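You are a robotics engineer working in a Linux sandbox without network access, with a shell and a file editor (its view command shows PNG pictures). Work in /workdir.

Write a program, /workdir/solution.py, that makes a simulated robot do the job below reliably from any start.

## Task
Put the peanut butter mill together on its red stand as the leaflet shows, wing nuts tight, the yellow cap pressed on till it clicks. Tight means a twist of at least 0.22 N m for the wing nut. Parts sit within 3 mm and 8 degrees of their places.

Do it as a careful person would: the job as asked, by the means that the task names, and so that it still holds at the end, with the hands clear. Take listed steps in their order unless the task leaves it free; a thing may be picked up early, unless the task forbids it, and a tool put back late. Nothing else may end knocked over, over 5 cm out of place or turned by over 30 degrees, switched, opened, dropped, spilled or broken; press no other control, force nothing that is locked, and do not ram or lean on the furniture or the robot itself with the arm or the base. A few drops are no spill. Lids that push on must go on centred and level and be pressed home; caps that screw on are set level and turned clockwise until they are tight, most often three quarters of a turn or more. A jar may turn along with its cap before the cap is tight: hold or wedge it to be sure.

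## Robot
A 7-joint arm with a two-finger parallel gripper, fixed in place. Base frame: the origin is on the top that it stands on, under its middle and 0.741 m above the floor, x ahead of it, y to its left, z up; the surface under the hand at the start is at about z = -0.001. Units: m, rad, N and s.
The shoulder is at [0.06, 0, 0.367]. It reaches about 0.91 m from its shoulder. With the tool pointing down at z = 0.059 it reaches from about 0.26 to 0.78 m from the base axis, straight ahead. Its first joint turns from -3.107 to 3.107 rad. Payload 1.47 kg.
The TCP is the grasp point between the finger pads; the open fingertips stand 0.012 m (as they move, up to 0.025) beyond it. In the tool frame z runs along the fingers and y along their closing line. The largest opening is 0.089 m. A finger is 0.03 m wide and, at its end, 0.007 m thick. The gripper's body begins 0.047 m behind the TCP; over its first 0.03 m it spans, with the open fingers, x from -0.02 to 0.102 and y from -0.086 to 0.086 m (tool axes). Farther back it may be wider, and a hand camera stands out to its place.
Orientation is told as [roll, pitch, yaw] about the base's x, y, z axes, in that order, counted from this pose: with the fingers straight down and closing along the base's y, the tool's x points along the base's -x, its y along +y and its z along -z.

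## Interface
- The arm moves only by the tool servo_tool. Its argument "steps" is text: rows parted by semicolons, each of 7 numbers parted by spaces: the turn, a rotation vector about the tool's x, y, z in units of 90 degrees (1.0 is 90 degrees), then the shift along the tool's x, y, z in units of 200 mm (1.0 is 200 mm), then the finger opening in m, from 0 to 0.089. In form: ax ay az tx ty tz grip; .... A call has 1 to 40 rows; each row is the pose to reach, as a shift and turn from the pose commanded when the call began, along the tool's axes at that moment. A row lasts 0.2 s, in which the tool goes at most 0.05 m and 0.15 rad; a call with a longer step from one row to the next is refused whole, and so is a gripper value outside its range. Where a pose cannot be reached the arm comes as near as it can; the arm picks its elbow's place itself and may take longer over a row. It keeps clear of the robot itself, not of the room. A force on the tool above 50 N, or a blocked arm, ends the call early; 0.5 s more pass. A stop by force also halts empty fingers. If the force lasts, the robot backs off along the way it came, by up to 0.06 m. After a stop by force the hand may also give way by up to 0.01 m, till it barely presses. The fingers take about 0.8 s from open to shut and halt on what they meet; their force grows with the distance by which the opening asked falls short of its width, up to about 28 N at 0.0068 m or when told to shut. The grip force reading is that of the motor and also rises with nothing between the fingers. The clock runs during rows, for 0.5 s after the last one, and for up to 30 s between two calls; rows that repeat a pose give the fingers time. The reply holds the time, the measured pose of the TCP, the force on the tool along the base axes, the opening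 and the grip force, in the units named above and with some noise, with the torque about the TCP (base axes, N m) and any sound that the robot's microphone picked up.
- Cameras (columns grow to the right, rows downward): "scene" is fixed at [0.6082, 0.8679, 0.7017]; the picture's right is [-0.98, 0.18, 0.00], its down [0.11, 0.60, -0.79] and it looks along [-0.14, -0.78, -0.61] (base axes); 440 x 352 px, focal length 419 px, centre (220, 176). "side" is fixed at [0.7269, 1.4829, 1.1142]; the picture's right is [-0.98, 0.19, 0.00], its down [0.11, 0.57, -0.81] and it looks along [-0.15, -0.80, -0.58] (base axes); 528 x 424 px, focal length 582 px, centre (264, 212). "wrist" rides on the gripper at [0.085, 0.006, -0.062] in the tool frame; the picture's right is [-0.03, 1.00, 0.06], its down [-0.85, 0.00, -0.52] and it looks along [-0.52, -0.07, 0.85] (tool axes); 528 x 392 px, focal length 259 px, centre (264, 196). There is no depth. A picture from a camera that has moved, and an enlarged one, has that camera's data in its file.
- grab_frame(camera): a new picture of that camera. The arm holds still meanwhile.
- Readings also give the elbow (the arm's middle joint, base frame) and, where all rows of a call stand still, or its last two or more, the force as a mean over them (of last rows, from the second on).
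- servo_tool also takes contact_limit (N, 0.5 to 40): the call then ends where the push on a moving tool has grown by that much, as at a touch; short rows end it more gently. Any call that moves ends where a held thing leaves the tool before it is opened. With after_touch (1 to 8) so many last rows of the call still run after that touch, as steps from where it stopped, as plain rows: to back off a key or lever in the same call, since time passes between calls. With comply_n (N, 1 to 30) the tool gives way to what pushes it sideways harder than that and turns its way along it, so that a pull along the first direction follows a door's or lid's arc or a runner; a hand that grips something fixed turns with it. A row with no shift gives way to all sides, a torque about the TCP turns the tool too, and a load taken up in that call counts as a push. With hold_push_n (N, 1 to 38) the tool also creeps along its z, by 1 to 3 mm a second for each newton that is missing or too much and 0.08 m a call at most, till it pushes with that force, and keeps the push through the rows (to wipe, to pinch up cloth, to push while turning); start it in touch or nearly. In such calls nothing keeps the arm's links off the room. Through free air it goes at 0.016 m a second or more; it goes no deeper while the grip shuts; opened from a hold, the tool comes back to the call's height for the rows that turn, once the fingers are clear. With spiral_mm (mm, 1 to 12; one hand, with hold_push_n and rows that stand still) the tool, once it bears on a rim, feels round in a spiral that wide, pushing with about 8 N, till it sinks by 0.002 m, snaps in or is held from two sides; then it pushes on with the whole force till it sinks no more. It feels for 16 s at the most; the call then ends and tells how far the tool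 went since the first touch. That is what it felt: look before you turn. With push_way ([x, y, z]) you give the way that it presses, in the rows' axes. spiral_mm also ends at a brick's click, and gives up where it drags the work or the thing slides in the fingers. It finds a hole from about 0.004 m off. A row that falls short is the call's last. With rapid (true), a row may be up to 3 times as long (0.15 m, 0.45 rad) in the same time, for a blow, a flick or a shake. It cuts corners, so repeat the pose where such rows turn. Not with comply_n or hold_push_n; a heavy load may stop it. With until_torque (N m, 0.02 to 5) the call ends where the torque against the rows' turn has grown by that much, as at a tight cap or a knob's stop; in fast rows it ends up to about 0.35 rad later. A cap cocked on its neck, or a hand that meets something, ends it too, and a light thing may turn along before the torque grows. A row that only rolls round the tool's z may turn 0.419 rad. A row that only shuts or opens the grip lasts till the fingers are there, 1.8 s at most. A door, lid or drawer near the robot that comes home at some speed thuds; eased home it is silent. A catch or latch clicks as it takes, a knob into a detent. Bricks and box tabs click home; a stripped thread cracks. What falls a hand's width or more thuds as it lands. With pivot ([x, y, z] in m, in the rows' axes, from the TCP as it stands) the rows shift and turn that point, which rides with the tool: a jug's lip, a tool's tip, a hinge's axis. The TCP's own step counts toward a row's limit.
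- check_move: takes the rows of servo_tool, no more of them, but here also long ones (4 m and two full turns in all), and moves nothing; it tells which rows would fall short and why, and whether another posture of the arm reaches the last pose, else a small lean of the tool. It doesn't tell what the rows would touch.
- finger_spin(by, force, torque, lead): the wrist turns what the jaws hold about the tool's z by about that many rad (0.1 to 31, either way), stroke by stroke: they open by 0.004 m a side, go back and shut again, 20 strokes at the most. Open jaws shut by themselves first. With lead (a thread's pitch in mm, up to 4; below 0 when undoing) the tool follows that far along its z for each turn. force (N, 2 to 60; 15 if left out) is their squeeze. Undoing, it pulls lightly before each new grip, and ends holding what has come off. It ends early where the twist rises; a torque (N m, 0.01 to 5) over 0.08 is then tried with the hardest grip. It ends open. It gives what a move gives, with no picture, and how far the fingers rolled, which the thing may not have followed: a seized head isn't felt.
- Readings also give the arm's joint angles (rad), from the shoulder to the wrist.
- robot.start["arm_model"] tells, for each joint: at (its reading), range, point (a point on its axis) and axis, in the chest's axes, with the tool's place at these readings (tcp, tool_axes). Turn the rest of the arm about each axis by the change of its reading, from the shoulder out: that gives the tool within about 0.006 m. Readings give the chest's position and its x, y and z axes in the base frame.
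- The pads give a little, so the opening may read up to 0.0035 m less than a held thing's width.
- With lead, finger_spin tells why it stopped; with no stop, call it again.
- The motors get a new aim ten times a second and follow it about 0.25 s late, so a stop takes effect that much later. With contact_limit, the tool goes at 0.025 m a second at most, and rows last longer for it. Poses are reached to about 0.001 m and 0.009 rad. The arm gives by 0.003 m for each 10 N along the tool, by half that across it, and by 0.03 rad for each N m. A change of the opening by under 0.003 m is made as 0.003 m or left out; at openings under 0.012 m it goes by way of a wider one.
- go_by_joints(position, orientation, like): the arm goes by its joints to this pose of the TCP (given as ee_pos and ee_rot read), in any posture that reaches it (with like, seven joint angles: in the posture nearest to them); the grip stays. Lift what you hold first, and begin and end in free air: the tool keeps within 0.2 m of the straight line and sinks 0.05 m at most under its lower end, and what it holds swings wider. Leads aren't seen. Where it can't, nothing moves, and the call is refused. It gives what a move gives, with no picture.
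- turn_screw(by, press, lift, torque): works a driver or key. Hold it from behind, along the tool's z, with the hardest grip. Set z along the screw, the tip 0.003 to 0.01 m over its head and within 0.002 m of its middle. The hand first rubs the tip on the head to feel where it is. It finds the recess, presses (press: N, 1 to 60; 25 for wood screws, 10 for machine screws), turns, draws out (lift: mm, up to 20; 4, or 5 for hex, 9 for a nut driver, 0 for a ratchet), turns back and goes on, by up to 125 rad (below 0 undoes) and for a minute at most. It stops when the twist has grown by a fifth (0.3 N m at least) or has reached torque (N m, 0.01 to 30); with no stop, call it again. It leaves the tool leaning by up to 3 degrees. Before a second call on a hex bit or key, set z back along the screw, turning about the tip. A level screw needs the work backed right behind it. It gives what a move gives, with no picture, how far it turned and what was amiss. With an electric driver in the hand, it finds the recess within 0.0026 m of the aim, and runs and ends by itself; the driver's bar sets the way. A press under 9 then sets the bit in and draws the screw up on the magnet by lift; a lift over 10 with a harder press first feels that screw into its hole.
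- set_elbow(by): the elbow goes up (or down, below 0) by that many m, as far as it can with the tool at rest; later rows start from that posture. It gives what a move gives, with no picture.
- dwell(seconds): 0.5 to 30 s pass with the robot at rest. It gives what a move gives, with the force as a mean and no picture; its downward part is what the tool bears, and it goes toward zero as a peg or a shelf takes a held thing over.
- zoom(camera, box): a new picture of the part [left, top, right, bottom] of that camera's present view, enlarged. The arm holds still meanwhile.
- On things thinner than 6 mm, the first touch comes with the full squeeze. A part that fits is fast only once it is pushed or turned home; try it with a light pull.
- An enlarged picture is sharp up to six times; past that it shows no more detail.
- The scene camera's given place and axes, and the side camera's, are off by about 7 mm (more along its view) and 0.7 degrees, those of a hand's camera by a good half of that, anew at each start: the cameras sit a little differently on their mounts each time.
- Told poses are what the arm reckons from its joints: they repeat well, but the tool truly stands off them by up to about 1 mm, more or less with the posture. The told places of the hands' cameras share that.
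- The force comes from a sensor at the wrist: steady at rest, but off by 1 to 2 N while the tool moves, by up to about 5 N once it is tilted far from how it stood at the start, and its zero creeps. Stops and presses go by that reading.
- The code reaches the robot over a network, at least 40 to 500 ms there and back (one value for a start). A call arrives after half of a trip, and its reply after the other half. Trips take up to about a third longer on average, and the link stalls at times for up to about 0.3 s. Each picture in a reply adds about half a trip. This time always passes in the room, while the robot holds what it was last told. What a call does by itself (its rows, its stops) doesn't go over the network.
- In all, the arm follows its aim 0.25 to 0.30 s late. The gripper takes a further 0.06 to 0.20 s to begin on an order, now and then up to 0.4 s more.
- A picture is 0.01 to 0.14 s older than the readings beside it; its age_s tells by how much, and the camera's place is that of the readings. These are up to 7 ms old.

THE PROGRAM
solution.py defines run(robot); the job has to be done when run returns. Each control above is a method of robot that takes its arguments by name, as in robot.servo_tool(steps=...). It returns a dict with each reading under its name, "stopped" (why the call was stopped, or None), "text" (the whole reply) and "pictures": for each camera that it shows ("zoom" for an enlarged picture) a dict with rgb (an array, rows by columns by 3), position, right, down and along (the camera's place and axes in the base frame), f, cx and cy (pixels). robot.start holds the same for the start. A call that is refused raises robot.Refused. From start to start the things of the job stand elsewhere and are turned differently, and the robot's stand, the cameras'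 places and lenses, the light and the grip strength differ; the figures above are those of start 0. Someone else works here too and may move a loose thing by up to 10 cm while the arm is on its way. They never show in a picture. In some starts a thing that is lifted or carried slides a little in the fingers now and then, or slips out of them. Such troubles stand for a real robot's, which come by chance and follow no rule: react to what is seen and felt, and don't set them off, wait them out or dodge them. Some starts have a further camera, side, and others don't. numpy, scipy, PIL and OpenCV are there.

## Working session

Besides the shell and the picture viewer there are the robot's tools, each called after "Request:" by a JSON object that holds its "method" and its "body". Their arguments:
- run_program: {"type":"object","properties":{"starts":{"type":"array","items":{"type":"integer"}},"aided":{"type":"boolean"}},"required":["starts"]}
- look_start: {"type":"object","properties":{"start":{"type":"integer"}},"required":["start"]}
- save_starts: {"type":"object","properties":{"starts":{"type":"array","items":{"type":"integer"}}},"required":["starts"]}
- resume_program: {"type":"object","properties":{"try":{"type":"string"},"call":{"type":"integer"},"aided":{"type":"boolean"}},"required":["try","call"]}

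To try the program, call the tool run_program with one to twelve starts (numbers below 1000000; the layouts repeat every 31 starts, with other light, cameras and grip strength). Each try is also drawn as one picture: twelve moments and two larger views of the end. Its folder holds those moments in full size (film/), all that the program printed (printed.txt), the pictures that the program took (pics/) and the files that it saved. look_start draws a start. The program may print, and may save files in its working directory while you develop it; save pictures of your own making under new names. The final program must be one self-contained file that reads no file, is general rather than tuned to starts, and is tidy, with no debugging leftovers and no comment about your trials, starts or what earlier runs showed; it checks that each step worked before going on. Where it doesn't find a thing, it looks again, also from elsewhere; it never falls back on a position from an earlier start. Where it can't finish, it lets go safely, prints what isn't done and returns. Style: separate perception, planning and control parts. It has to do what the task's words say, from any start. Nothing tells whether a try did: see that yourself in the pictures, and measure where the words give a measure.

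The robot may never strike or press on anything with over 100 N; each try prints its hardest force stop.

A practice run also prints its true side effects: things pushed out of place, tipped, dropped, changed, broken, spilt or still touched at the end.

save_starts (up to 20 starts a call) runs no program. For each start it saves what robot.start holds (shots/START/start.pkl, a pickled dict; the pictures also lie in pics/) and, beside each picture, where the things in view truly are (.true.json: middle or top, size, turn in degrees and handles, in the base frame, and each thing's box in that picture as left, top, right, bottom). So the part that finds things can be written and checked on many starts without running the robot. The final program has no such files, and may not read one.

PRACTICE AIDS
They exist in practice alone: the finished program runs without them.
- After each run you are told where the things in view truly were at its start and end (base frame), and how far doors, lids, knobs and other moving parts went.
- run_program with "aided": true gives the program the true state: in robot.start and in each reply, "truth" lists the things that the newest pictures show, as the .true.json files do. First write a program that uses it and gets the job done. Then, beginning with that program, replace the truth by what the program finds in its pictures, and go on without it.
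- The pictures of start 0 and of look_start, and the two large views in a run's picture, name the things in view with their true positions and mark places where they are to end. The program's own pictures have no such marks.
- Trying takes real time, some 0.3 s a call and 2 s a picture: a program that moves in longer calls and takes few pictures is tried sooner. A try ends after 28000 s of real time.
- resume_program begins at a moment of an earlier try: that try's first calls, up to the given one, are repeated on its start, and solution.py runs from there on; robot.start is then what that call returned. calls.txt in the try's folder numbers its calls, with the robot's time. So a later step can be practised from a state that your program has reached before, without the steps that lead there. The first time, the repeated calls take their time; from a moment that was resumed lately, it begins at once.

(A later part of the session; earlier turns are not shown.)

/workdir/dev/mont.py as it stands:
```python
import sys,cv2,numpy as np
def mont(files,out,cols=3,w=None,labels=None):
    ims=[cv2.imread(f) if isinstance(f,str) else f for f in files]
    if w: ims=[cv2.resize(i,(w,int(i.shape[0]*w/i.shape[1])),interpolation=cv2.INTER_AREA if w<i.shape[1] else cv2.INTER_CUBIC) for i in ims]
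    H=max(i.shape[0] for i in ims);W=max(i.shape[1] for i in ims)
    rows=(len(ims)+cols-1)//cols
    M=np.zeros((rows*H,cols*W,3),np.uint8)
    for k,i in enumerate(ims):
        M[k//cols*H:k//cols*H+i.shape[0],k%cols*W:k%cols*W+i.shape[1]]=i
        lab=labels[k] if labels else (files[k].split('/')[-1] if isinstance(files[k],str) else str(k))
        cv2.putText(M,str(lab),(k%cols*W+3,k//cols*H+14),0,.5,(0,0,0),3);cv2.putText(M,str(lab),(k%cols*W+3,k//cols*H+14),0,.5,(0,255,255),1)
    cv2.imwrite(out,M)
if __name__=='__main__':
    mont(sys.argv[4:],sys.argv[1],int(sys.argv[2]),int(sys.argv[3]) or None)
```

View /workdir/v/a.png

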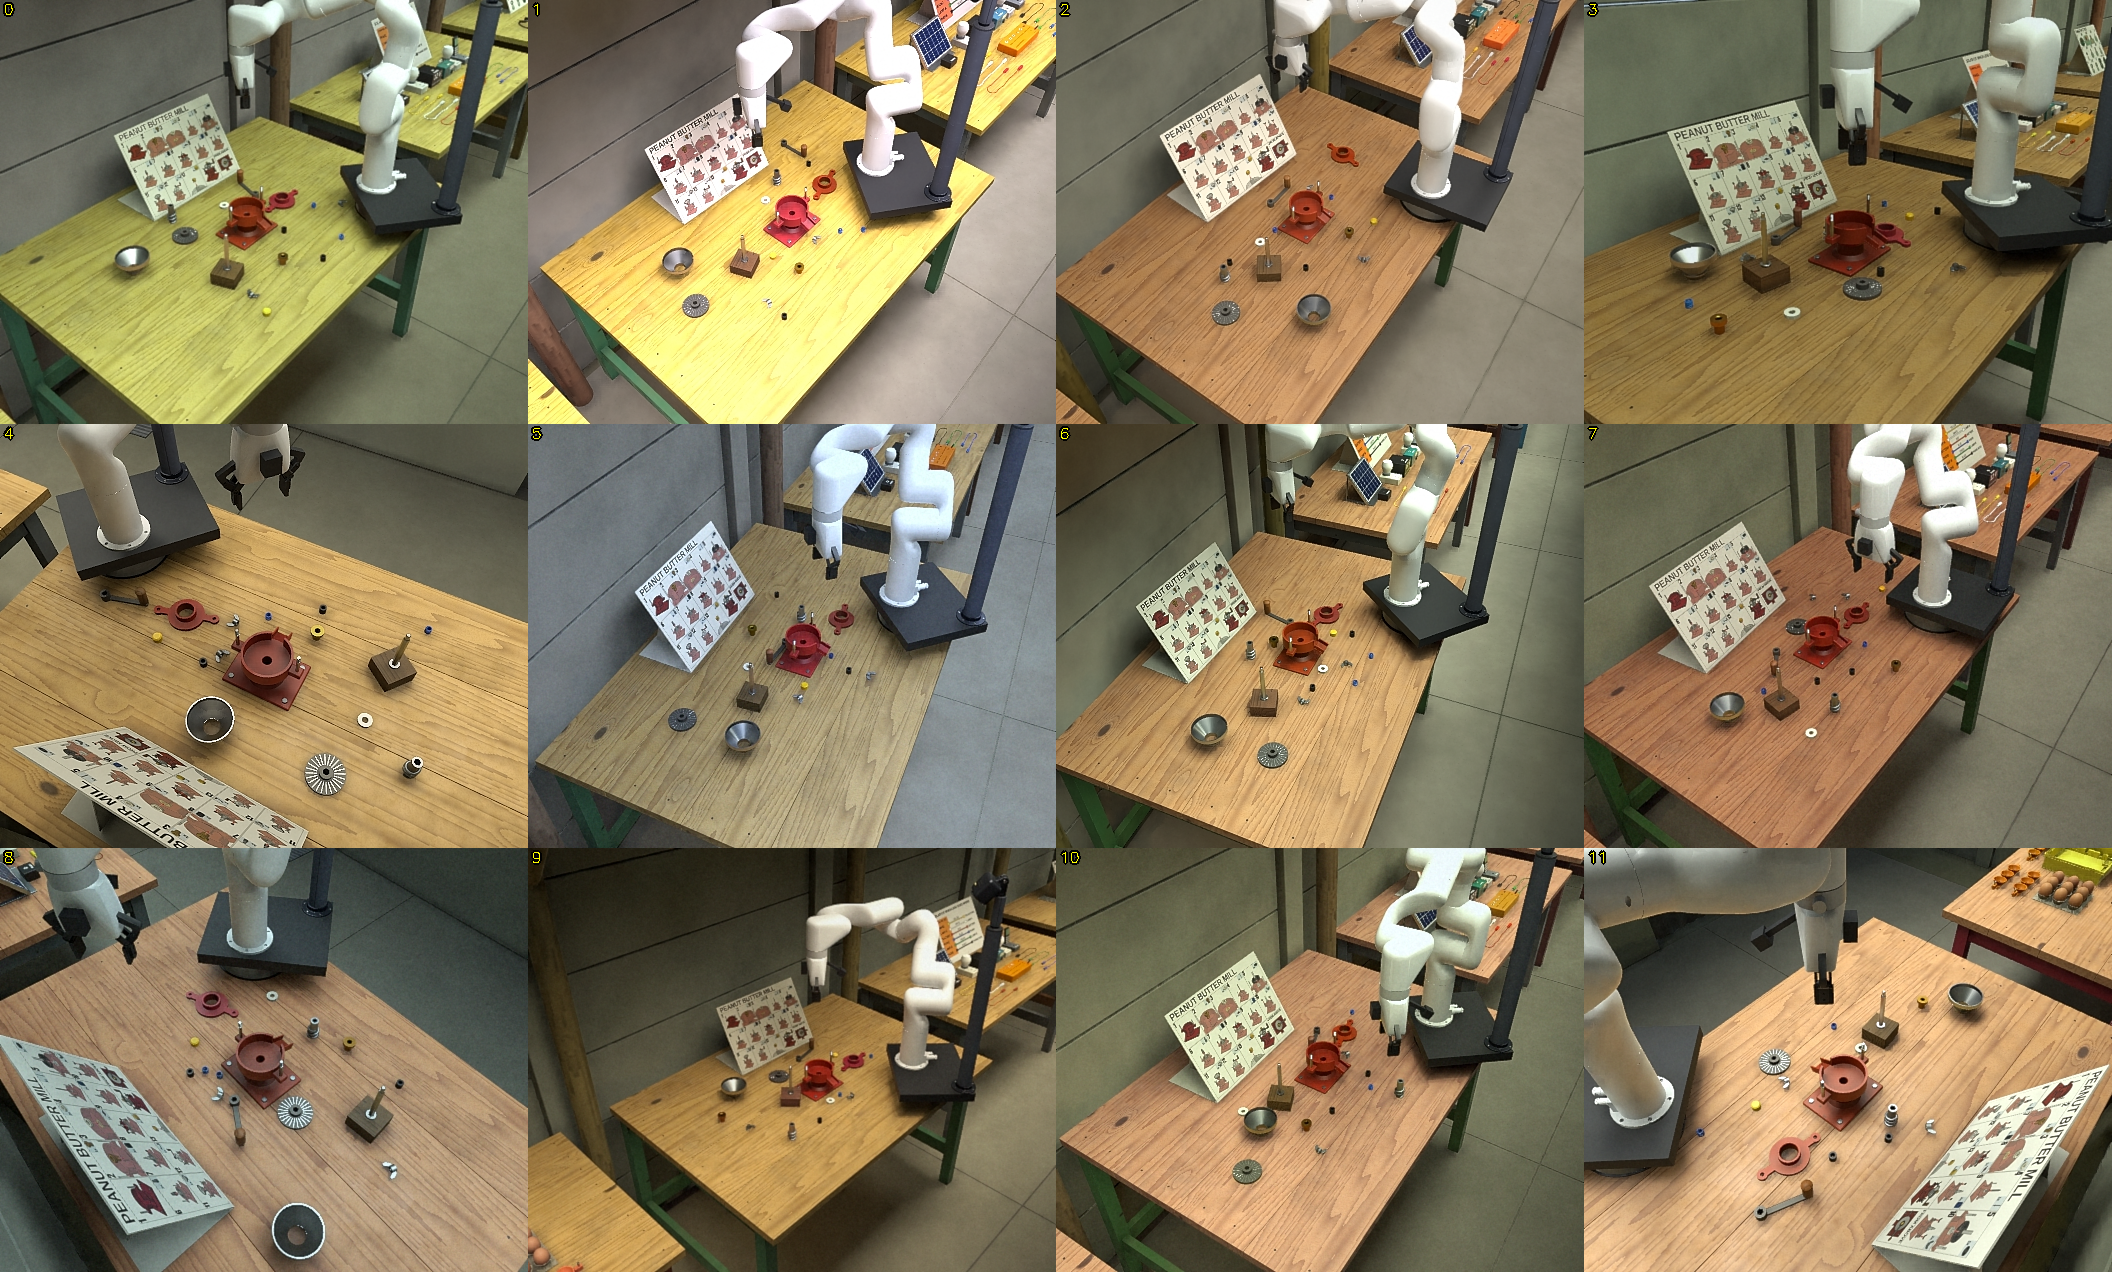

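View /workdir/v/b.png

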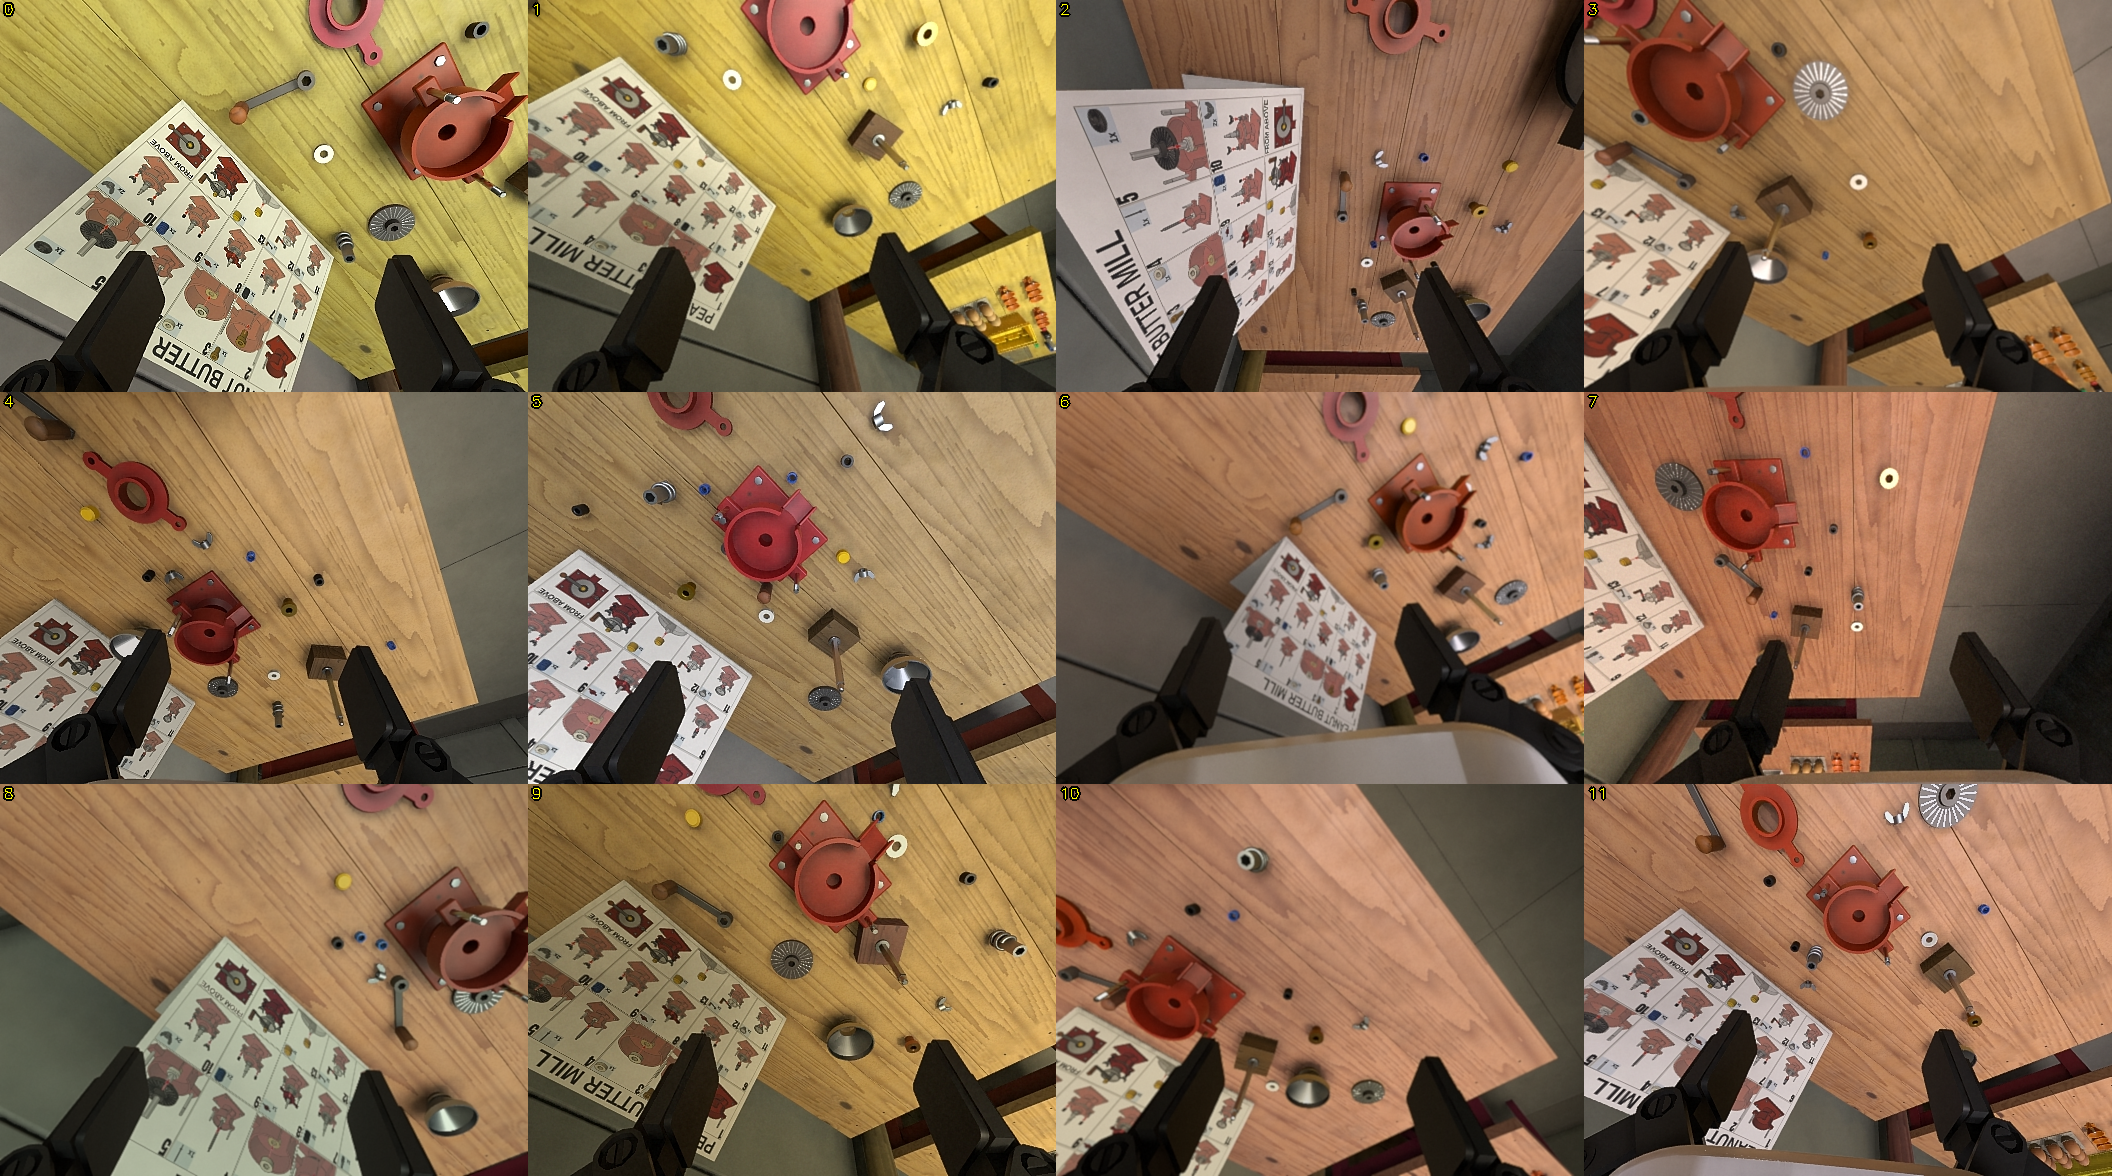

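View /workdir/v/c.png

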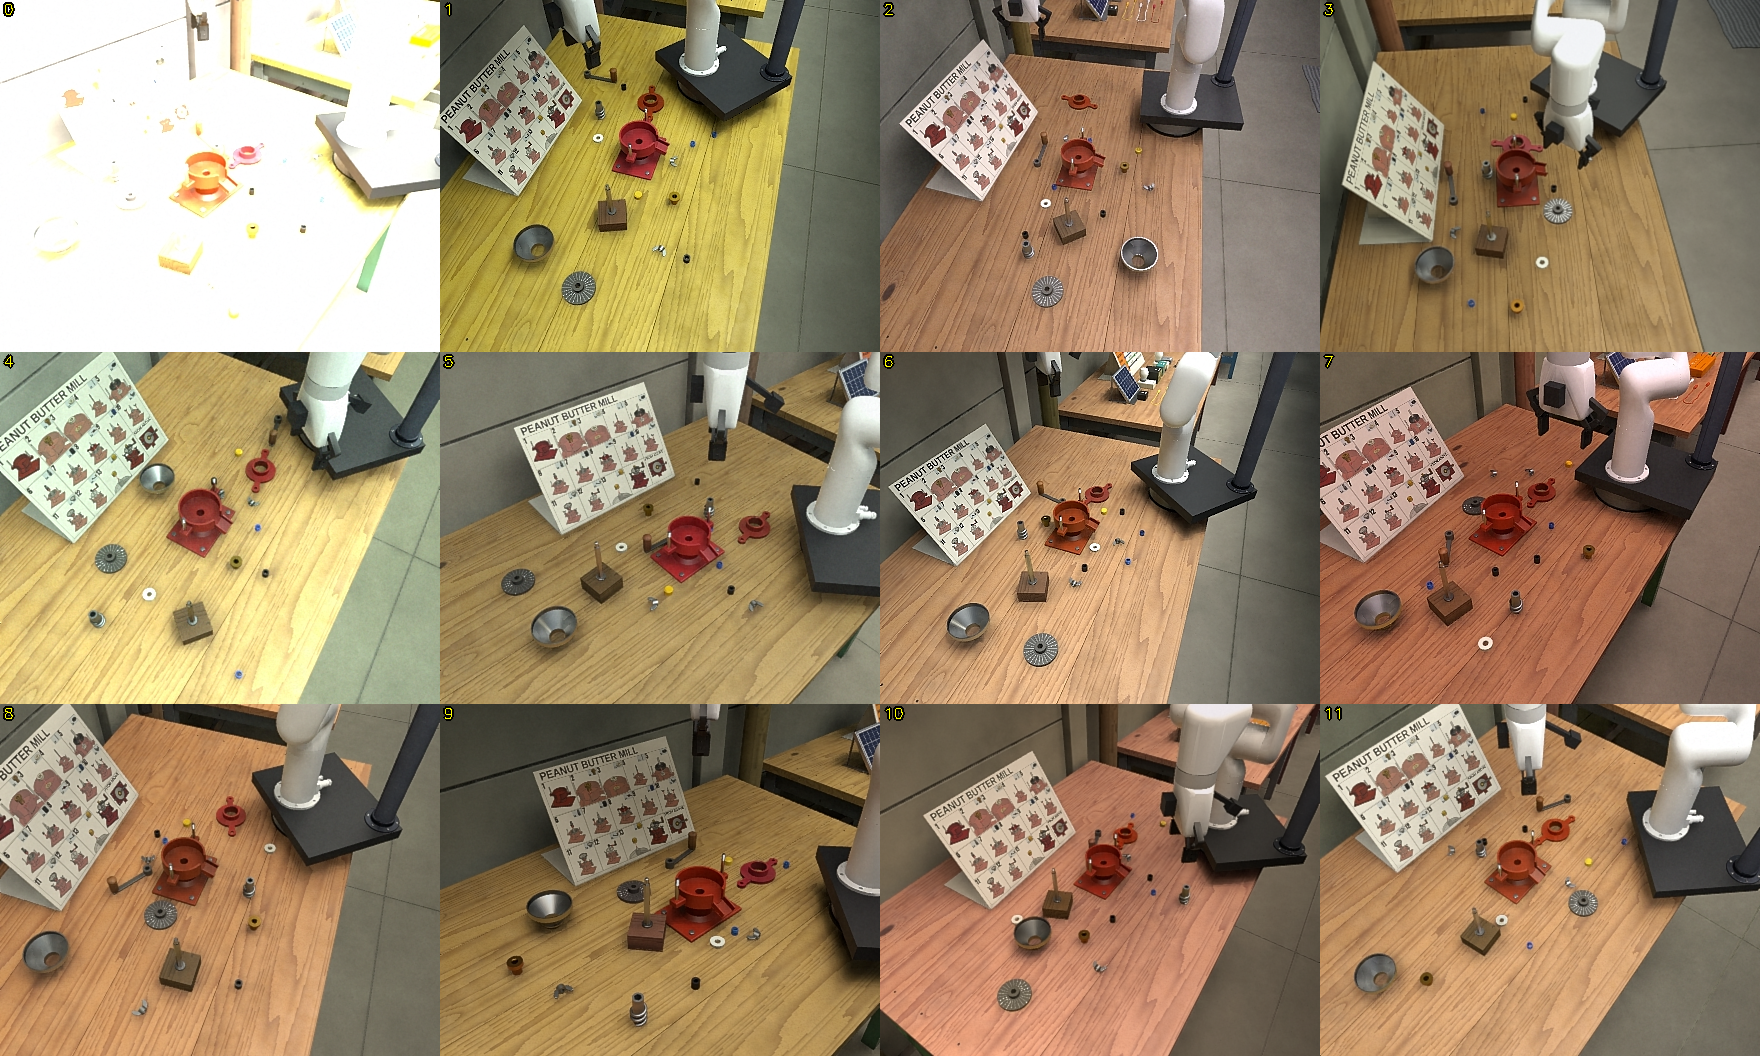

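```bash
cd /workdir; cat > solution.py <<'E'
import numpy as np, cv2
def run(robot):
    t=[t for t in robot.start['truth']['things'] if t['name']=='leaflet'] if isinstance(robot.start.get('truth'),dict) else None
    print(robot.start.get('truth'))
    print([a for a in dir(robot) if not a.startswith('_')])
    k=0
    for box in ([75,45,160,115],[150,25,235,95],[85,105,170,180],[160,85,245,155]):
        r=robot.zoom(camera='scene',box=box)
        p=r['pictures']['zoom']
        print(r['text'],{k:v for k,v in p.items() if k!='rgb'},p['rgb'].shape)
    r=robot.servo_tool(steps="0 0 0 0 0 0 0.089")
    print(r['text'], list(r['pictures']))
    print(r.keys())
    r=robot.zoom(camera='wrist',box=[170,60,320,210])
    p=r['pictures']['zoom']
    print(r['text'],{k:v for k,v in p.items() if k!='rgb'},p['rgb'].shape)
    r=robot.zoom(camera='wrist',box=[0,150,140,270])
    r=robot.zoom(camera='wrist',box=[90,210,230,340])
    r=robot.zoom(camera='wrist',box=[0,250,140,392])
E
```

```text
(no output)
```

Request:
{"method": "run_program", "body": {"starts": [5], "aided": true}}

```text
start 5: the program ran to its end; ended at 3 s after 9 calls; force stops 0; side effects: none; picture: runs/003_start5/film.png
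truly, at the start (base frame, m): brass bush middle [0.533, -0.084, 0.012], turned -3.0 degrees; white thrust ring middle [0.588, 0.061, 0.001], turned -162.0 degrees; mill spindle middle [0.612, 0.195, 0.077], turned 60.0 degrees; toothed grinding plate middle [0.819, 0.201, 0.007], turned 147.0 degrees; feed worm middle [0.36, -0.094, 0.028], turned -177.0 degrees; red upper plate middle [0.232, -0.056, 0.009], turned 57.0 degrees; black spacer middle [0.398, -0.246, 0.006], turned -142.0 degrees; blue spring middle [0.354, -0.035, 0.005], turned 105.0 degrees; black spacer middle [0.304, 0.179, 0.006], turned 120.0 degrees; blue spring middle [0.331, 0.1, 0.005], turned 160.0 degrees; steel hopper middle [0.68, 0.344, 0.025], turned 103.0 degrees; mill crank middle [0.483, 0.03, 0.025], turned 42.0 degrees; wing nut middle [0.485, 0.234, 0.005], turned 108.0 degrees; wing nut middle [0.251, 0.217, 0.005], turned -148.0 degrees; yellow end cap middle [0.453, 0.193, 0.005], turned -62.0 degrees; spindle block middle [0.612, 0.195, 0.016], turned -127.0 degrees
truly, at the end (base frame, m): brass bush middle [0.533, -0.084, 0.012], turned -3.0 degrees; white thrust ring middle [0.588, 0.061, 0.001], turned -162.0 degrees; mill spindle middle [0.612, 0.195, 0.077], turned 60.0 degrees; toothed grinding plate middle [0.819, 0.201, 0.007], turned 147.0 degrees; feed worm middle [0.36, -0.094, 0.028], turned -177.0 degrees; red upper plate middle [0.232, -0.056, 0.009], turned 57.0 degrees; black spacer middle [0.398, -0.246, 0.006], turned -142.0 degrees; blue spring middle [0.354, -0.035, 0.005], turned 105.0 degrees; black spacer middle [0.304, 0.179, 0.006], turned 120.0 degrees; blue spring middle [0.331, 0.1, 0.005], turned 160.0 degrees; steel hopper middle [0.68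, 0.344, 0.025], turned 103.0 degrees; mill crank middle [0.483, 0.03, 0.025], turned 42.0 degrees; wing nut middle [0.485, 0.234, 0.005], turned 108.0 degrees; wing nut middle [0.251, 0.217, 0.005], turned -148.0 degrees; yellow end cap middle [0.453, 0.193, 0.005], turned -62.0 degrees; spindle block middle [0.612, 0.195, 0.016], turned -127.0 degrees
.003, 0.013]}, {'name': 'yellow end cap', 'centre': [0.453, 0.193, 0.005], 'size': [0.022, 0.022, 0.015], 'yaw': -62.0, 'tilt': 0, 'foot_top_z': [-0.003, 0.012]}, {'name': 'spindle block', 'centre': [0.612, 0.195, 0.016], 'size': [0.071, 0.071, 0.039], 'yaw': -127.0, 'tilt': 0, 'foot_top_z': [-0.003, 0.036]}]
['Refused', 'start']
5.03 times; it has an f, cx and cy of its own {'position': array([0.4178, 0.8146, 0.7878]), 'right': array([-0.9957, -0.0923,  0.    ]), 'down': array([-0.0628,  0.6778, -0.7325]), 'along': array([ 0.0676, -0.7294, -0.6808]), 'f': 2079.8, 'cx': 735.4, 'cy': 658.7, 'age_s': 0.02} (352, 440, 3)
5.03 times; it has an f, cx and cy of its own {'position': array([0.4178, 0.8146, 0.7878]), 'right': array([-0.9957, -0.0923,  0.    ]), 'down': array([-0.0628,  0.6778, -0.7325]), 'along': array([ 0.0676, -0.7294, -0.6808]), 'f': 2079.8, 'cx': 358.3, 'cy': 759.3, 'age_s': 0.021} (352, 440, 3)
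4.69 times; it has an f, cx and cy of its own {'position': array([0.4178, 0.8146, 0.7878]), 'right': array([-0.9957, -0.0923,  0.    ]), 'down': array([-0.0628,  0.6778, -0.7325]), 'along': array([ 0.0676, -0.7294, -0.6808]), 'f': 1941.1, 'cx': 654.1, 'cy': 333.2, 'age_s': 0.021} (352, 440, 3)
5.03 times; it has an f, cx and cy of its own {'position': array([0.4178, 0.8146, 0.7878]), 'right': array([-0.9957, -0.0923,  0.    ]), 'down': array([-0.0628,  0.6778, -0.7325]), 'along': array([ 0.0676, -0.7294, -0.6808]), 'f': 2079.8, 'cx': 308.0, 'cy': 457.6, 'age_s': 0.032} (352, 440, 3)
time_s: 1.6
ee_pos: [0.3738, 0.1168, 0.372]
ee_rot: [0.0, 0.0, 0.0]
ft_force: [0.0, 0.0, -0.1]
mean force: [0.01, -0.02, -0.01]
moment: [0.0, 0.0, 0.0]
grip_width: 0.0888
grasp_force: 0.0
joint angles: [1.166, -0.635, -0.642, 2.354, -0.374, 1.339, -2.426]
elbow: [0.0339, -0.141, 0.6278]
joints allow a turn about the tool's z of: [6.109, -1.571]
chest position: [-0.0, 0.0, 0.367]
chest axes: [[1.0, 0.0, 0.0], [0.0, 1.0, 0.0], [0.0, 0.0, 1.0]] []
dict_keys(['stopped', 'text', 'time_s', 'ee_pos', 'ee_rot', 'ft_force', 'mean force', 'moment', 'grip_width', 'grasp_force', 'joint angles', 'elbow', "joints allow a turn about the tool's z of", 'chest position', 'chest axes', 'truth', 'pictures'])
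2.61 times; it has an f, cx and cy of its own {'position': array([0.2855, 0.115 , 0.436 ]), 'right': array([-0.0469,  0.9982, -0.0374]), 'down': array([0.8716, 0.0592, 0.4866]), 'along': array([ 0.4879, -0.0098, -0.8729]), 'f': 695.0, 'cx': 313.7, 'cy': 355.4, 'age_s': 0.045} (392, 528, 3)
```

```bash
cd /workdir; ls -R runs/003_start5 | head -40; cat runs/003_start5/calls.txt; python3 dev/mont.py v/a.png 2 880 $(ls runs/003_start5/pics/*zoom*.png | head -4)
```

```text
runs/003_start5:
calls.txt
film
film.png
pics
printed.txt
solution.py

runs/003_start5/film:
00_0s.png
01_0s.png
02_0s.png
03_0s.png
04_0s.png
05_0s.png
06_3s.png
07_3s.png
08_3s.png
09_3s.png
10_3s.png
11_3s.png

runs/003_start5/pics:
000_scene.json
000_scene.png
000_side.json
000_side.png
000_wrist.json
000_wrist.png
001_zoom.json
001_zoom.png
002_zoom.json
002_zoom.png
003_zoom.json
003_zoom.png
004_zoom.json
004_zoom.png
006_zoom.json
006_zoom.png
007_zoom.json
1 0.1 s zoom
2 0.3 s zoom
3 0.5 s zoom
4 0.7 s zoom
5 1.6 s servo_tool
6 1.8 s zoom
7 2.0 s zoom
8 2.2 s zoom
9 2.4 s zoom
```

View /workdir/v/a.png

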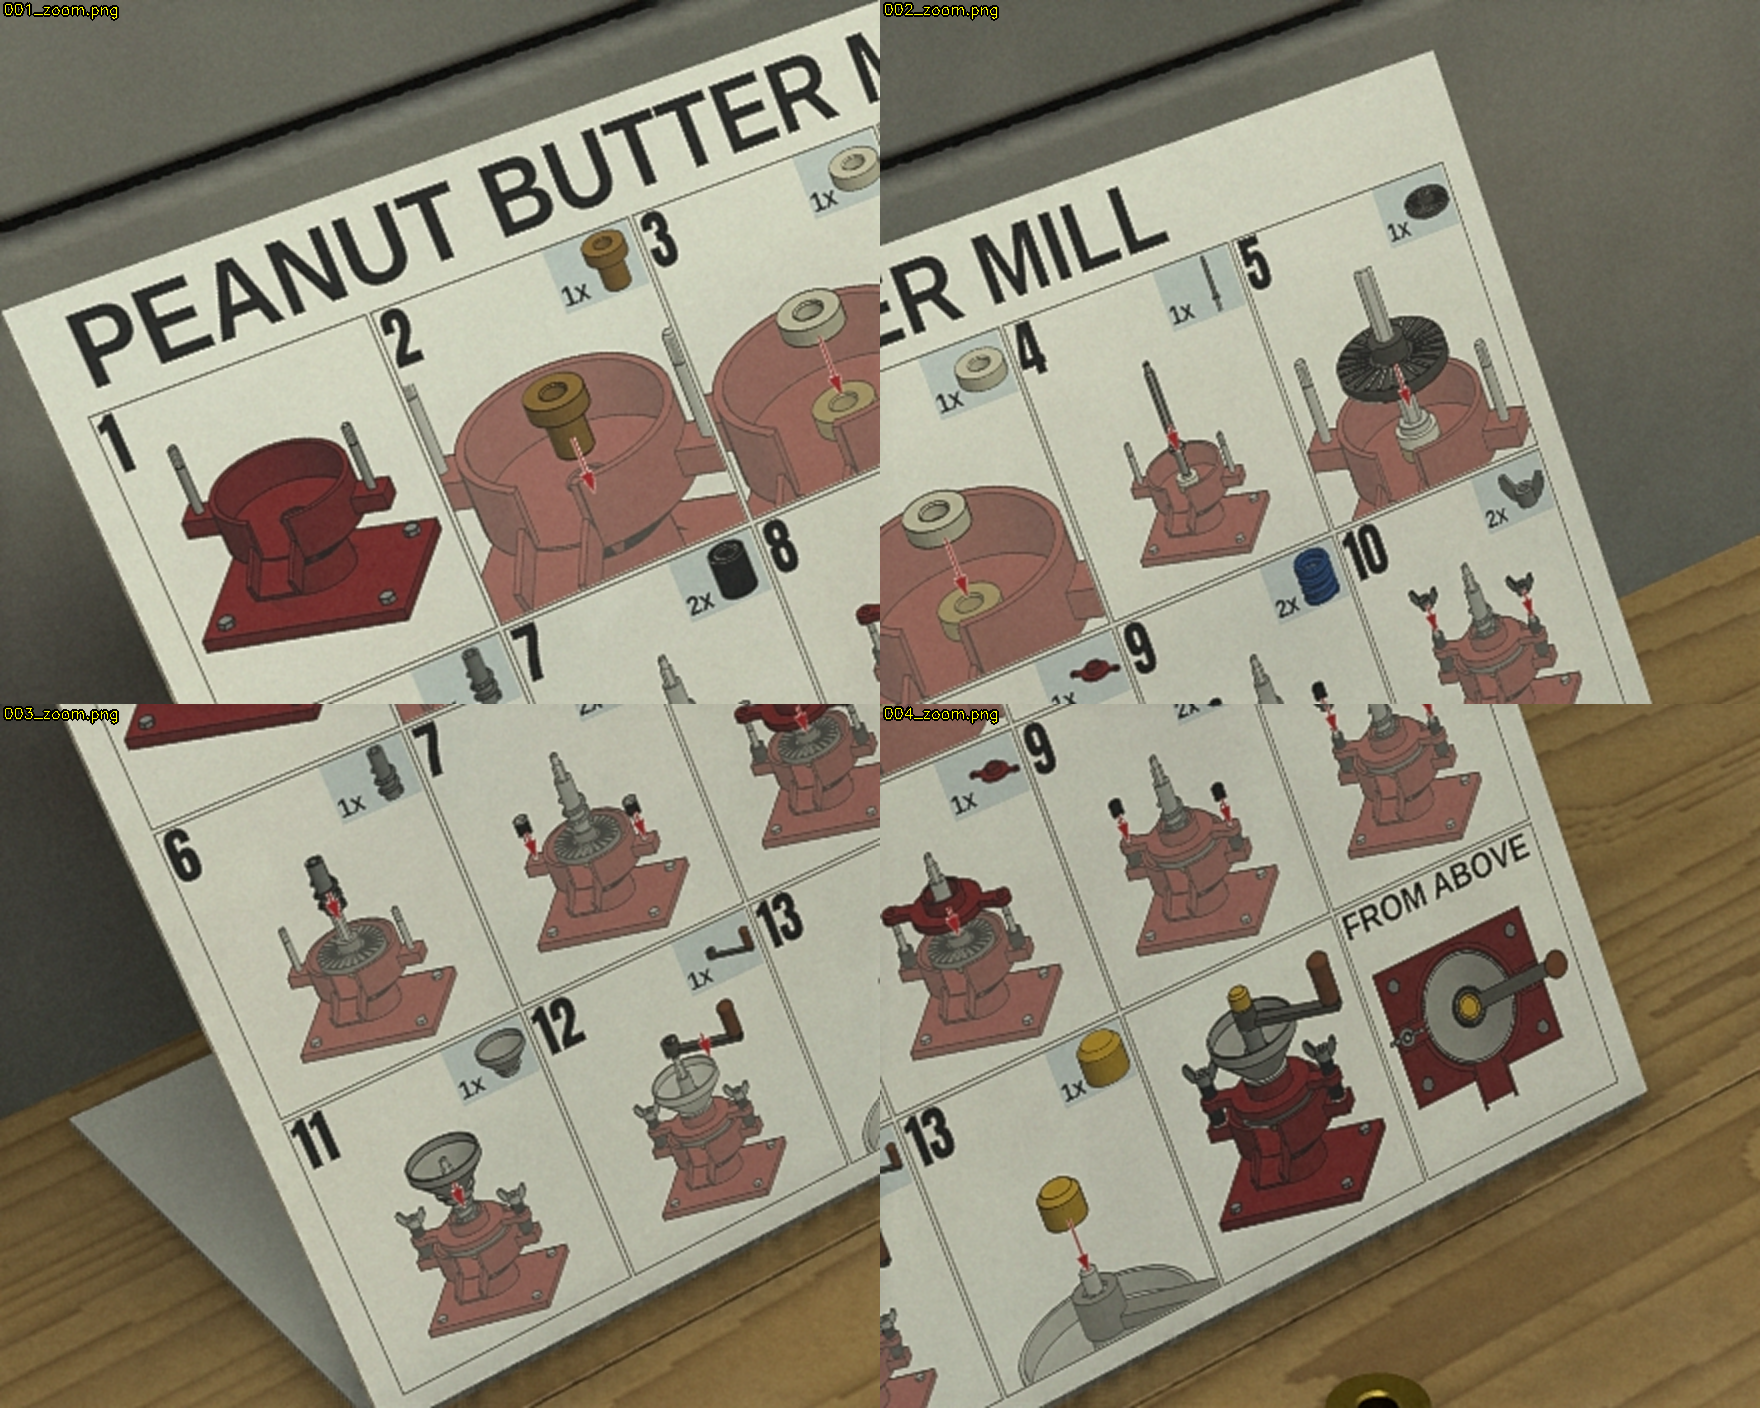

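```bash
cd /workdir; cat > dev/plot.py <<'E'
import json,pickle,numpy as np,cv2
im=np.full((1100,1400,3),255,np.uint8)
P=lambda x,y:(int(700-y*1000),int(950-x*1000))
for r in (0.1,0.2,0.26,0.7,0.78): cv2.circle(im,P(0.06,0),int(r*1000),(200,200,200),1)
ab={'brass bush':'B','white thrust ring':'R','mill spindle':'S','toothed grinding plate':'G','feed worm':'W','red upper plate':'U','black spacer':'k','blue spring':'b','steel hopper':'H','mill crank':'C','wing nut':'N','yellow end cap':'Y','leaflet':'L'}
for s in range(40):
    d=json.load(open(f'shots/{s}/pics/000_wrist.true.json'))
    o=[]
    for t in d['things']:
        if t['name'] not in ab: continue
        c=t['centre']; r=np.hypot(c[0]-.06,c[1])
        cv2.putText(im,ab[t['name']],(P(*c[:2])[0]-4,P(*c[:2])[1]+4),0,.45,(0,0,255) if ab[t['name']] in 'NH' else (0,0,0),1)
        if (r<.2 or r>.72) and t['name']!='leaflet': o.append(f"{ab[t['name']]}({c[0]:.3f},{c[1]:.3f})r{r:.2f}")
    g={t['name']:t for t in d['things']}
    print(s,'sz',g['mill spindle']['size'][2],g['red upper plate']['size'][0],g['steel hopper']['size'][0],g['mill crank']['size'][0],'z',g['feed worm']['foot_top_z'][0],'nb',sum(t['name']=='blue spring' for t in d['things']),' '.join(o))
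cv2.imwrite('v/a.png',im)
E
python3 dev/plot.py
```

```text
0 sz 0.157 0.165 0.098 0.126 z -0.001 nb 2 b(0.209,0.132)r0.20 b(0.248,-0.050)r0.19 H(0.842,0.166)r0.80 N(0.152,-0.044)r0.10
1 sz 0.153 0.16 0.095 0.122 z -0.006 nb 0 G(0.719,0.381)r0.76 U(0.225,-0.032)r0.17 H(0.755,0.239)r0.73
2 sz 0.155 0.162 0.097 0.124 z -0.01 nb 2 G(0.741,-0.331)r0.76 Y(0.206,-0.124)r0.19
3 sz 0.157 0.165 0.098 0.126 z -0.002 nb 1 B(0.718,0.297)r0.72 b(0.777,0.199)r0.74 k(0.136,-0.153)r0.17
4 sz 0.154 0.162 0.096 0.123 z -0.003 nb 2 W(0.809,0.355)r0.83 b(0.547,0.577)r0.76 C(0.178,-0.053)r0.13
5 sz 0.151 0.159 0.094 0.121 z -0.003 nb 2 G(0.819,0.201)r0.79 U(0.232,-0.056)r0.18
6 sz 0.159 0.167 0.1 0.128 z -0.008 nb 1 k(0.249,-0.003)r0.19 H(0.821,0.216)r0.79
7 sz 0.155 0.163 0.097 0.124 z -0.005 nb 2 H(0.766,-0.276)r0.76
8 sz 0.156 0.164 0.098 0.125 z -0.004 nb 2 R(0.167,0.079)r0.13 U(0.221,-0.081)r0.18 H(0.779,0.214)r0.75
9 sz 0.16 0.167 0.1 0.128 z -0.009 nb 2 B(0.785,0.225)r0.76
10 sz 0.153 0.161 0.096 0.123 z -0.002 nb 1 G(0.711,0.504)r0.82 Y(0.202,-0.123)r0.19
11 sz 0.152 0.159 0.095 0.122 z -0.003 nb 2 B(0.709,0.363)r0.74 b(0.155,-0.021)r0.10 H(0.821,0.349)r0.84
12 sz 0.15 0.157 0.094 0.12 z -0.002 nb 2 b(0.771,0.154)r0.73 C(0.187,-0.011)r0.13 Y(0.138,-0.169)r0.19
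13 sz 0.153 0.161 0.096 0.123 z -0.001 nb 2 U(0.740,0.311)r0.75
14 sz 0.16 0.168 0.1 0.128 z -0.008 nb 2 B(0.697,0.437)r0.77 W(0.601,0.585)r0.80 H(0.784,0.209)r0.75
15 sz 0.153 0.161 0.096 0.123 z -0.006 nb 2 H(0.819,0.235)r0.79
16 sz 0.158 0.166 0.099 0.127 z -0.003 nb 2 R(0.816,0.215)r0.79
17 sz 0.153 0.16 0.095 0.122 z -0.007 nb 2 N(0.616,0.526)r0.77
18 sz 0.156 0.164 0.098 0.125 z -0.001 nb 2 G(0.704,0.338)r0.73 W(0.823,0.118)r0.77
19 sz 0.151 0.159 0.094 0.121 z -0.002 nb 2 k(0.796,-0.144)r0.75 C(0.767,0.138)r0.72
20 sz 0.152 0.16 0.095 0.122 z -0.008 nb 2 G(0.833,-0.164)r0.79 b(0.212,-0.123)r0.20 H(0.699,-0.506)r0.82
21 sz 0.154 0.161 0.096 0.123 z -0.004 nb 2 H(0.772,0.369)r0.80 N(0.826,0.141)r0.78
22 sz 0.155 0.163 0.097 0.124 z -0.004 nb 1 S(0.713,0.344)r0.74 G(0.642,0.478)r0.75 W(0.847,0.289)r0.84 H(0.833,0.193)r0.80
23 sz 0.152 0.159 0.095 0.122 z -0.004 nb 2 H(0.530,0.605)r0.77 Y(0.176,0.117)r0.16
24 sz 0.15 0.158 0.094 0.12 z -0.005 nb 2 G(0.665,0.401)r0.73 H(0.826,0.253)r0.81
25 sz 0.148 0.156 0.093 0.119 z -0.004 nb 2 N(0.794,-0.111)r0.74
26 sz 0.156 0.164 0.097 0.125 z 0.0 nb 2 S(0.690,0.385)r0.74 G(0.614,0.523)r0.76
27 sz 0.148 0.156 0.093 0.119 z -0.001 nb 2 G(0.860,0.175)r0.82 U(0.225,-0.043)r0.17
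28 sz 0.15 0.157 0.094 0.12 z -0.001 nb 2 G(0.727,0.385)r0.77 k(0.179,0.064)r0.14
29 sz 0.157 0.165 0.098 0.126 z -0.002 nb 2 b(0.209,-0.032)r0.15
30 sz 0.159 0.167 0.099 0.127 z -0.009 nb 2 U(0.230,-0.067)r0.18
31 sz 0.157 0.165 0.098 0.126 z -0.001 nb 2 b(0.209,0.132)r0.20 b(0.248,-0.050)r0.19 H(0.842,0.166)r0.80 N(0.152,-0.044)r0.10
32 sz 0.153 0.16 0.095 0.122 z -0.006 nb 2 G(0.719,0.381)r0.76 U(0.225,-0.032)r0.17 H(0.755,0.239)r0.73
33 sz 0.155 0.162 0.097 0.124 z -0.01 nb 2 G(0.741,-0.331)r0.76 Y(0.206,-0.124)r0.19
34 sz 0.157 0.165 0.098 0.126 z -0.002 nb 1 B(0.718,0.297)r0.72 b(0.777,0.199)r0.74 k(0.136,-0.153)r0.17
35 sz 0.154 0.162 0.096 0.123 z -0.003 nb 2 W(0.809,0.355)r0.83 b(0.547,0.577)r0.76 C(0.178,-0.053)r0.13
36 sz 0.151 0.159 0.094 0.121 z -0.003 nb 2 G(0.819,0.201)r0.79 U(0.232,-0.056)r0.18
37 sz 0.159 0.167 0.1 0.128 z -0.008 nb 2 k(0.249,-0.003)r0.19 H(0.821,0.216)r0.79
38 sz 0.155 0.163 0.097 0.124 z -0.005 nb 2 H(0.766,-0.276)r0.76
39 sz 0.156 0.164 0.098 0.125 z -0.004 nb 2 R(0.167,0.079)r0.13 U(0.221,-0.081)r0.18 H(0.779,0.213)r0.75
```

View /workdir/v/a.png

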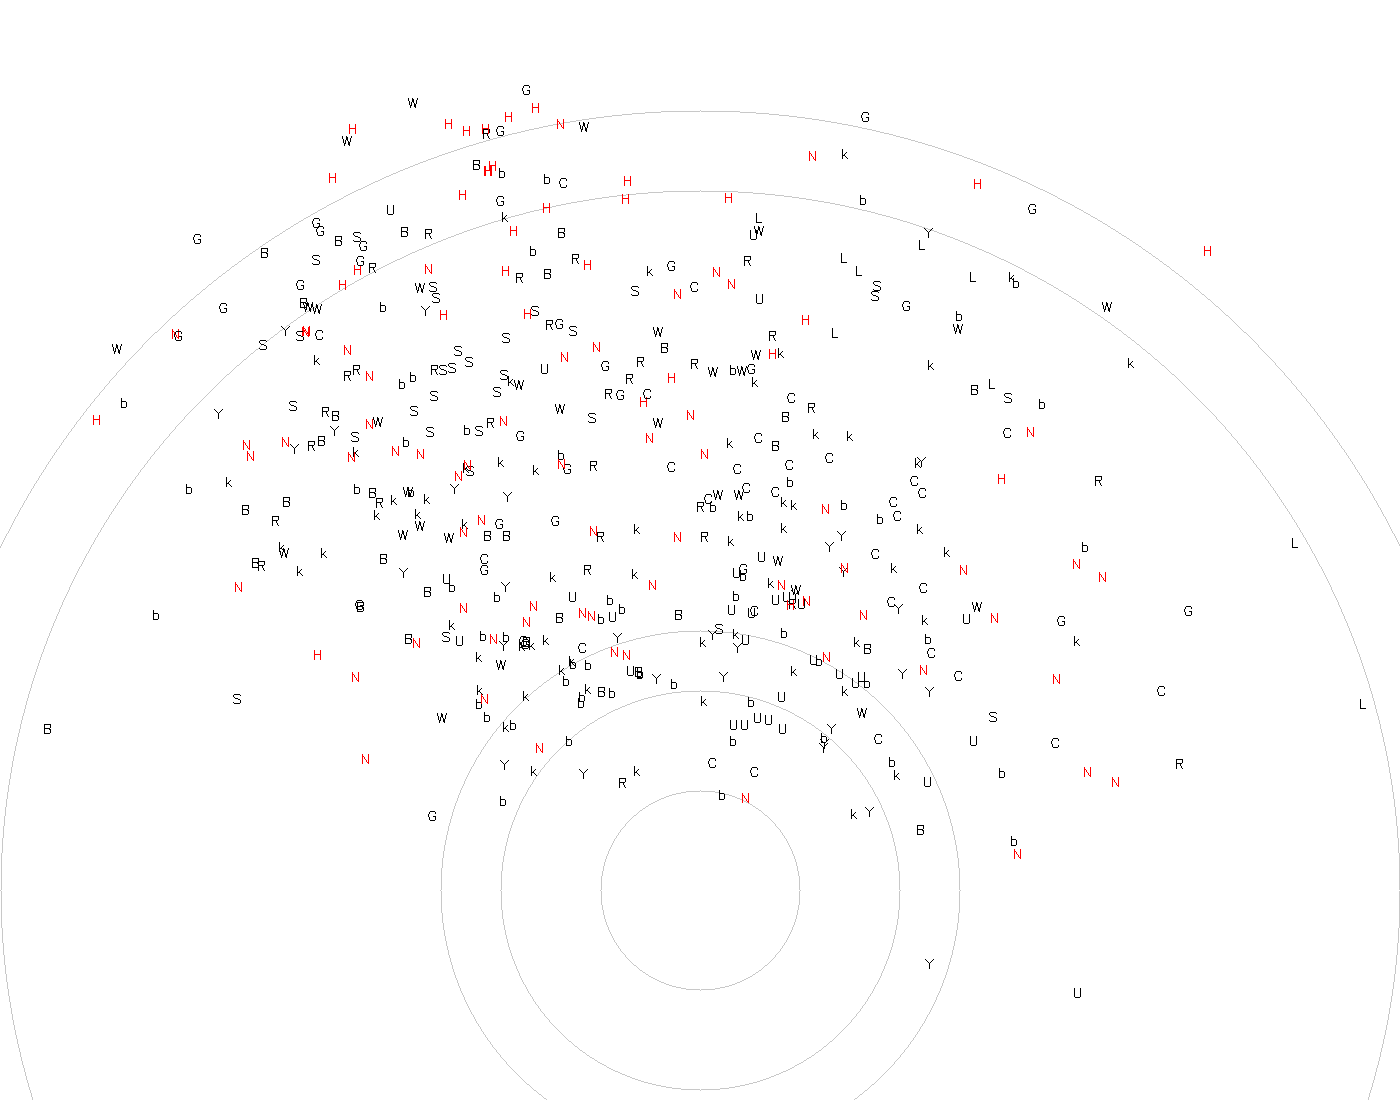

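```bash
cd /workdir; cat > dev/lib0.py <<'E'
import numpy as np, cv2, pickle, time
from scipy.spatial.transform import Rotation as Rot
R0=np.diag([-1.,1.,-1.])
def rz(a): return Rot.from_rotvec([0,0,a]).as_matrix()
def ry(a): return Rot.from_rotvec([0,a,0]).as_matrix()
def rx(a): return Rot.from_rotvec([a,0,0]).as_matrix()
class Arm:
    def __init__(s,robot):
        s.robot=robot; s.grip=robot.start.get('grip_width',0.089); s.grip=min(s.grip,0.089); s.take(robot.start); s.log=[]
    def take(s,r):
        if 'ee_pos' in r:
            s.r=r; s.p=np.array(r['ee_pos']); s.R=Rot.from_euler('xyz',r['ee_rot']).as_matrix()@R0; s.q=np.array(r['joint angles'])
        if 'truth' in r: s.truth=r['truth']
        return r
    def rows(s,p,R,grip,step=0.045,ang=0.13,hold=0):
        d=s.R.T@(np.array(p)-s.p); w=Rot.from_matrix(s.R.T@R).as_rotvec()
        n=int(max(1,np.ceil(np.linalg.norm(d)/step),np.ceil(np.linalg.norm(w)/ang)))
        out=[np.r_[w*k/n/(np.pi/2),d*k/n/.2,grip] for k in range(1,n+1)]
        out+=[out[-1]]*hold
        return out
    def txt(s,rows): return '; '.join(' '.join(f'{v:.6f}' for v in r) for r in rows)
    def move(s,p=None,R=None,grip=None,step=0.045,ang=0.13,hold=0,**kw):
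        p=s.p if p is None else p; R=s.R if R is None else R
        if grip is not None: s.grip=grip
        while True:
            rows=s.rows(p,R,s.grip,step,ang,hold)
            r=s.take(s.robot.servo_tool(steps=s.txt(rows[:40]),**kw))
            if len(rows)<=40 or r['stopped']: return r
    def still(s,n=1,grip=None,**kw):
        if grip is not None: s.grip=grip
        return s.take(s.robot.servo_tool(steps=s.txt([[0]*6+[s.grip]]*n),**kw))
    def joints(s,p,R,like=None):
        kw={} if like is None else {'like':[float(x) for x in like]}
        return s.take(s.robot.go_by_joints(position=[float(x) for x in p],orientation=[float(x) for x in Rot.from_matrix(R@R0).as_euler('xyz')],**kw))
    def check(s,p,R):
        d=s.R.T@(np.array(p)-s.p); w=Rot.from_matrix(s.R.T@R).as_rotvec()
        return s.robot.check_move(steps=s.txt([np.r_[w/(np.pi/2),d/.2,s.grip]]))
    def cam(s,name):
        c=dict(s.robot.start['pictures'][name]) if not hasattr(s,'cams') else dict(s.cams[name])
        if name=='wrist':
            st=s.robot.start; p0=np.array(st['ee_pos']); Rs=Rot.from_euler('xyz',st['ee_rot']).as_matrix()@R0
            M=s.R@Rs.T
            c['position']=s.p+M@(c['position']-p0)
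            for k in ('right','down','along'): c[k]=M@c[k]
        return c
    def zoom(s,name,pt,size,tag=''):
        c=s.cam(name); d=np.array(pt)-c['position']; z=d@c['along']
        u=c['cx']+c['f']*(d@c['right'])/z; v=c['cy']+c['f']*(d@c['down'])/z
        H,W=c['rgb'].shape[:2]
        h=min(max(size*c['f']/z,H/6),H); w=h*W/H
        l=np.clip(u-w/2,0,W-w); t=np.clip(v-h/2,0,H-h)
        r=s.take(s.robot.zoom(camera=name,box=[int(l),int(t),int(l+w),int(t+h)]))
        s.log.append(dict(tag=tag,cam=name,pic=r['pictures']['zoom'],p=s.p,R=s.R,q=s.q,truth=r.get('truth')))
        return r['pictures']['zoom']
    def grab(s,name='wrist',tag=''):
        r=s.take(s.robot.grab_frame(camera=name))
        s.log.append(dict(tag=tag,cam=name,pic=r['pictures'][name],p=s.p,R=s.R,q=s.q,truth=r.get('truth')))
        return r['pictures'][name]
    def thing(s,name,k=0): return [t for t in s.truth if t['name']==name][k]
    def save(s): pickle.dump(s.log,open('log.pkl','wb'))
E
cat > dev/e1.py <<'E'
def run(robot):
    a=Arm(robot)
    a.zoom('side',[0.1,0,0.08],0.4); a.zoom('scene',[0.1,0,0.08],0.35)
    c=a.cam('scene'); P=np.array([0.45,0.3,0.25]); d=P-c['position']; d/=np.linalg.norm(d)
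    z=np.array([0,0,-1.]); z-=d*(z@d); z/=np.linalg.norm(z)
    for x in (d,np.cross(d,z)):
        R=np.c_[x,np.cross(z,x),z]
        print(a.check(P,R)['text'])
        r=a.move(P,R,0.089); print(r['text'])
        a.zoom('scene',a.p-0.09*a.R[:,2],0.3)
        a.zoom('scene',a.p-0.02*a.R[:,2],0.12)
        r=a.still(1,0.0); print(r['text'])
        a.zoom('scene',a.p-0.02*a.R[:,2],0.12)
    a.move([0.4,0,0.3],R0,0.089)
    for P,tilt in (([0.152,-0.044,0.025],0),([0.152,-0.044,0.025],0.3),([0.152,-0.044,0.025],0.6),([0.152,-0.044,0.025],0.9),([0.23,0,0.025],0),([0.26,0,0.025],0),([0.78,0,0.025],0),([0.82,0,0.025],0),([0.9,0,0.025],0),([0.9,0,0.025],-0.4)):
        print(P,tilt,a.check(P,ry(tilt)@R0))
    a.save()
E
cat dev/lib0.py dev/e1.py > solution.py
```

```text
(no output)
```

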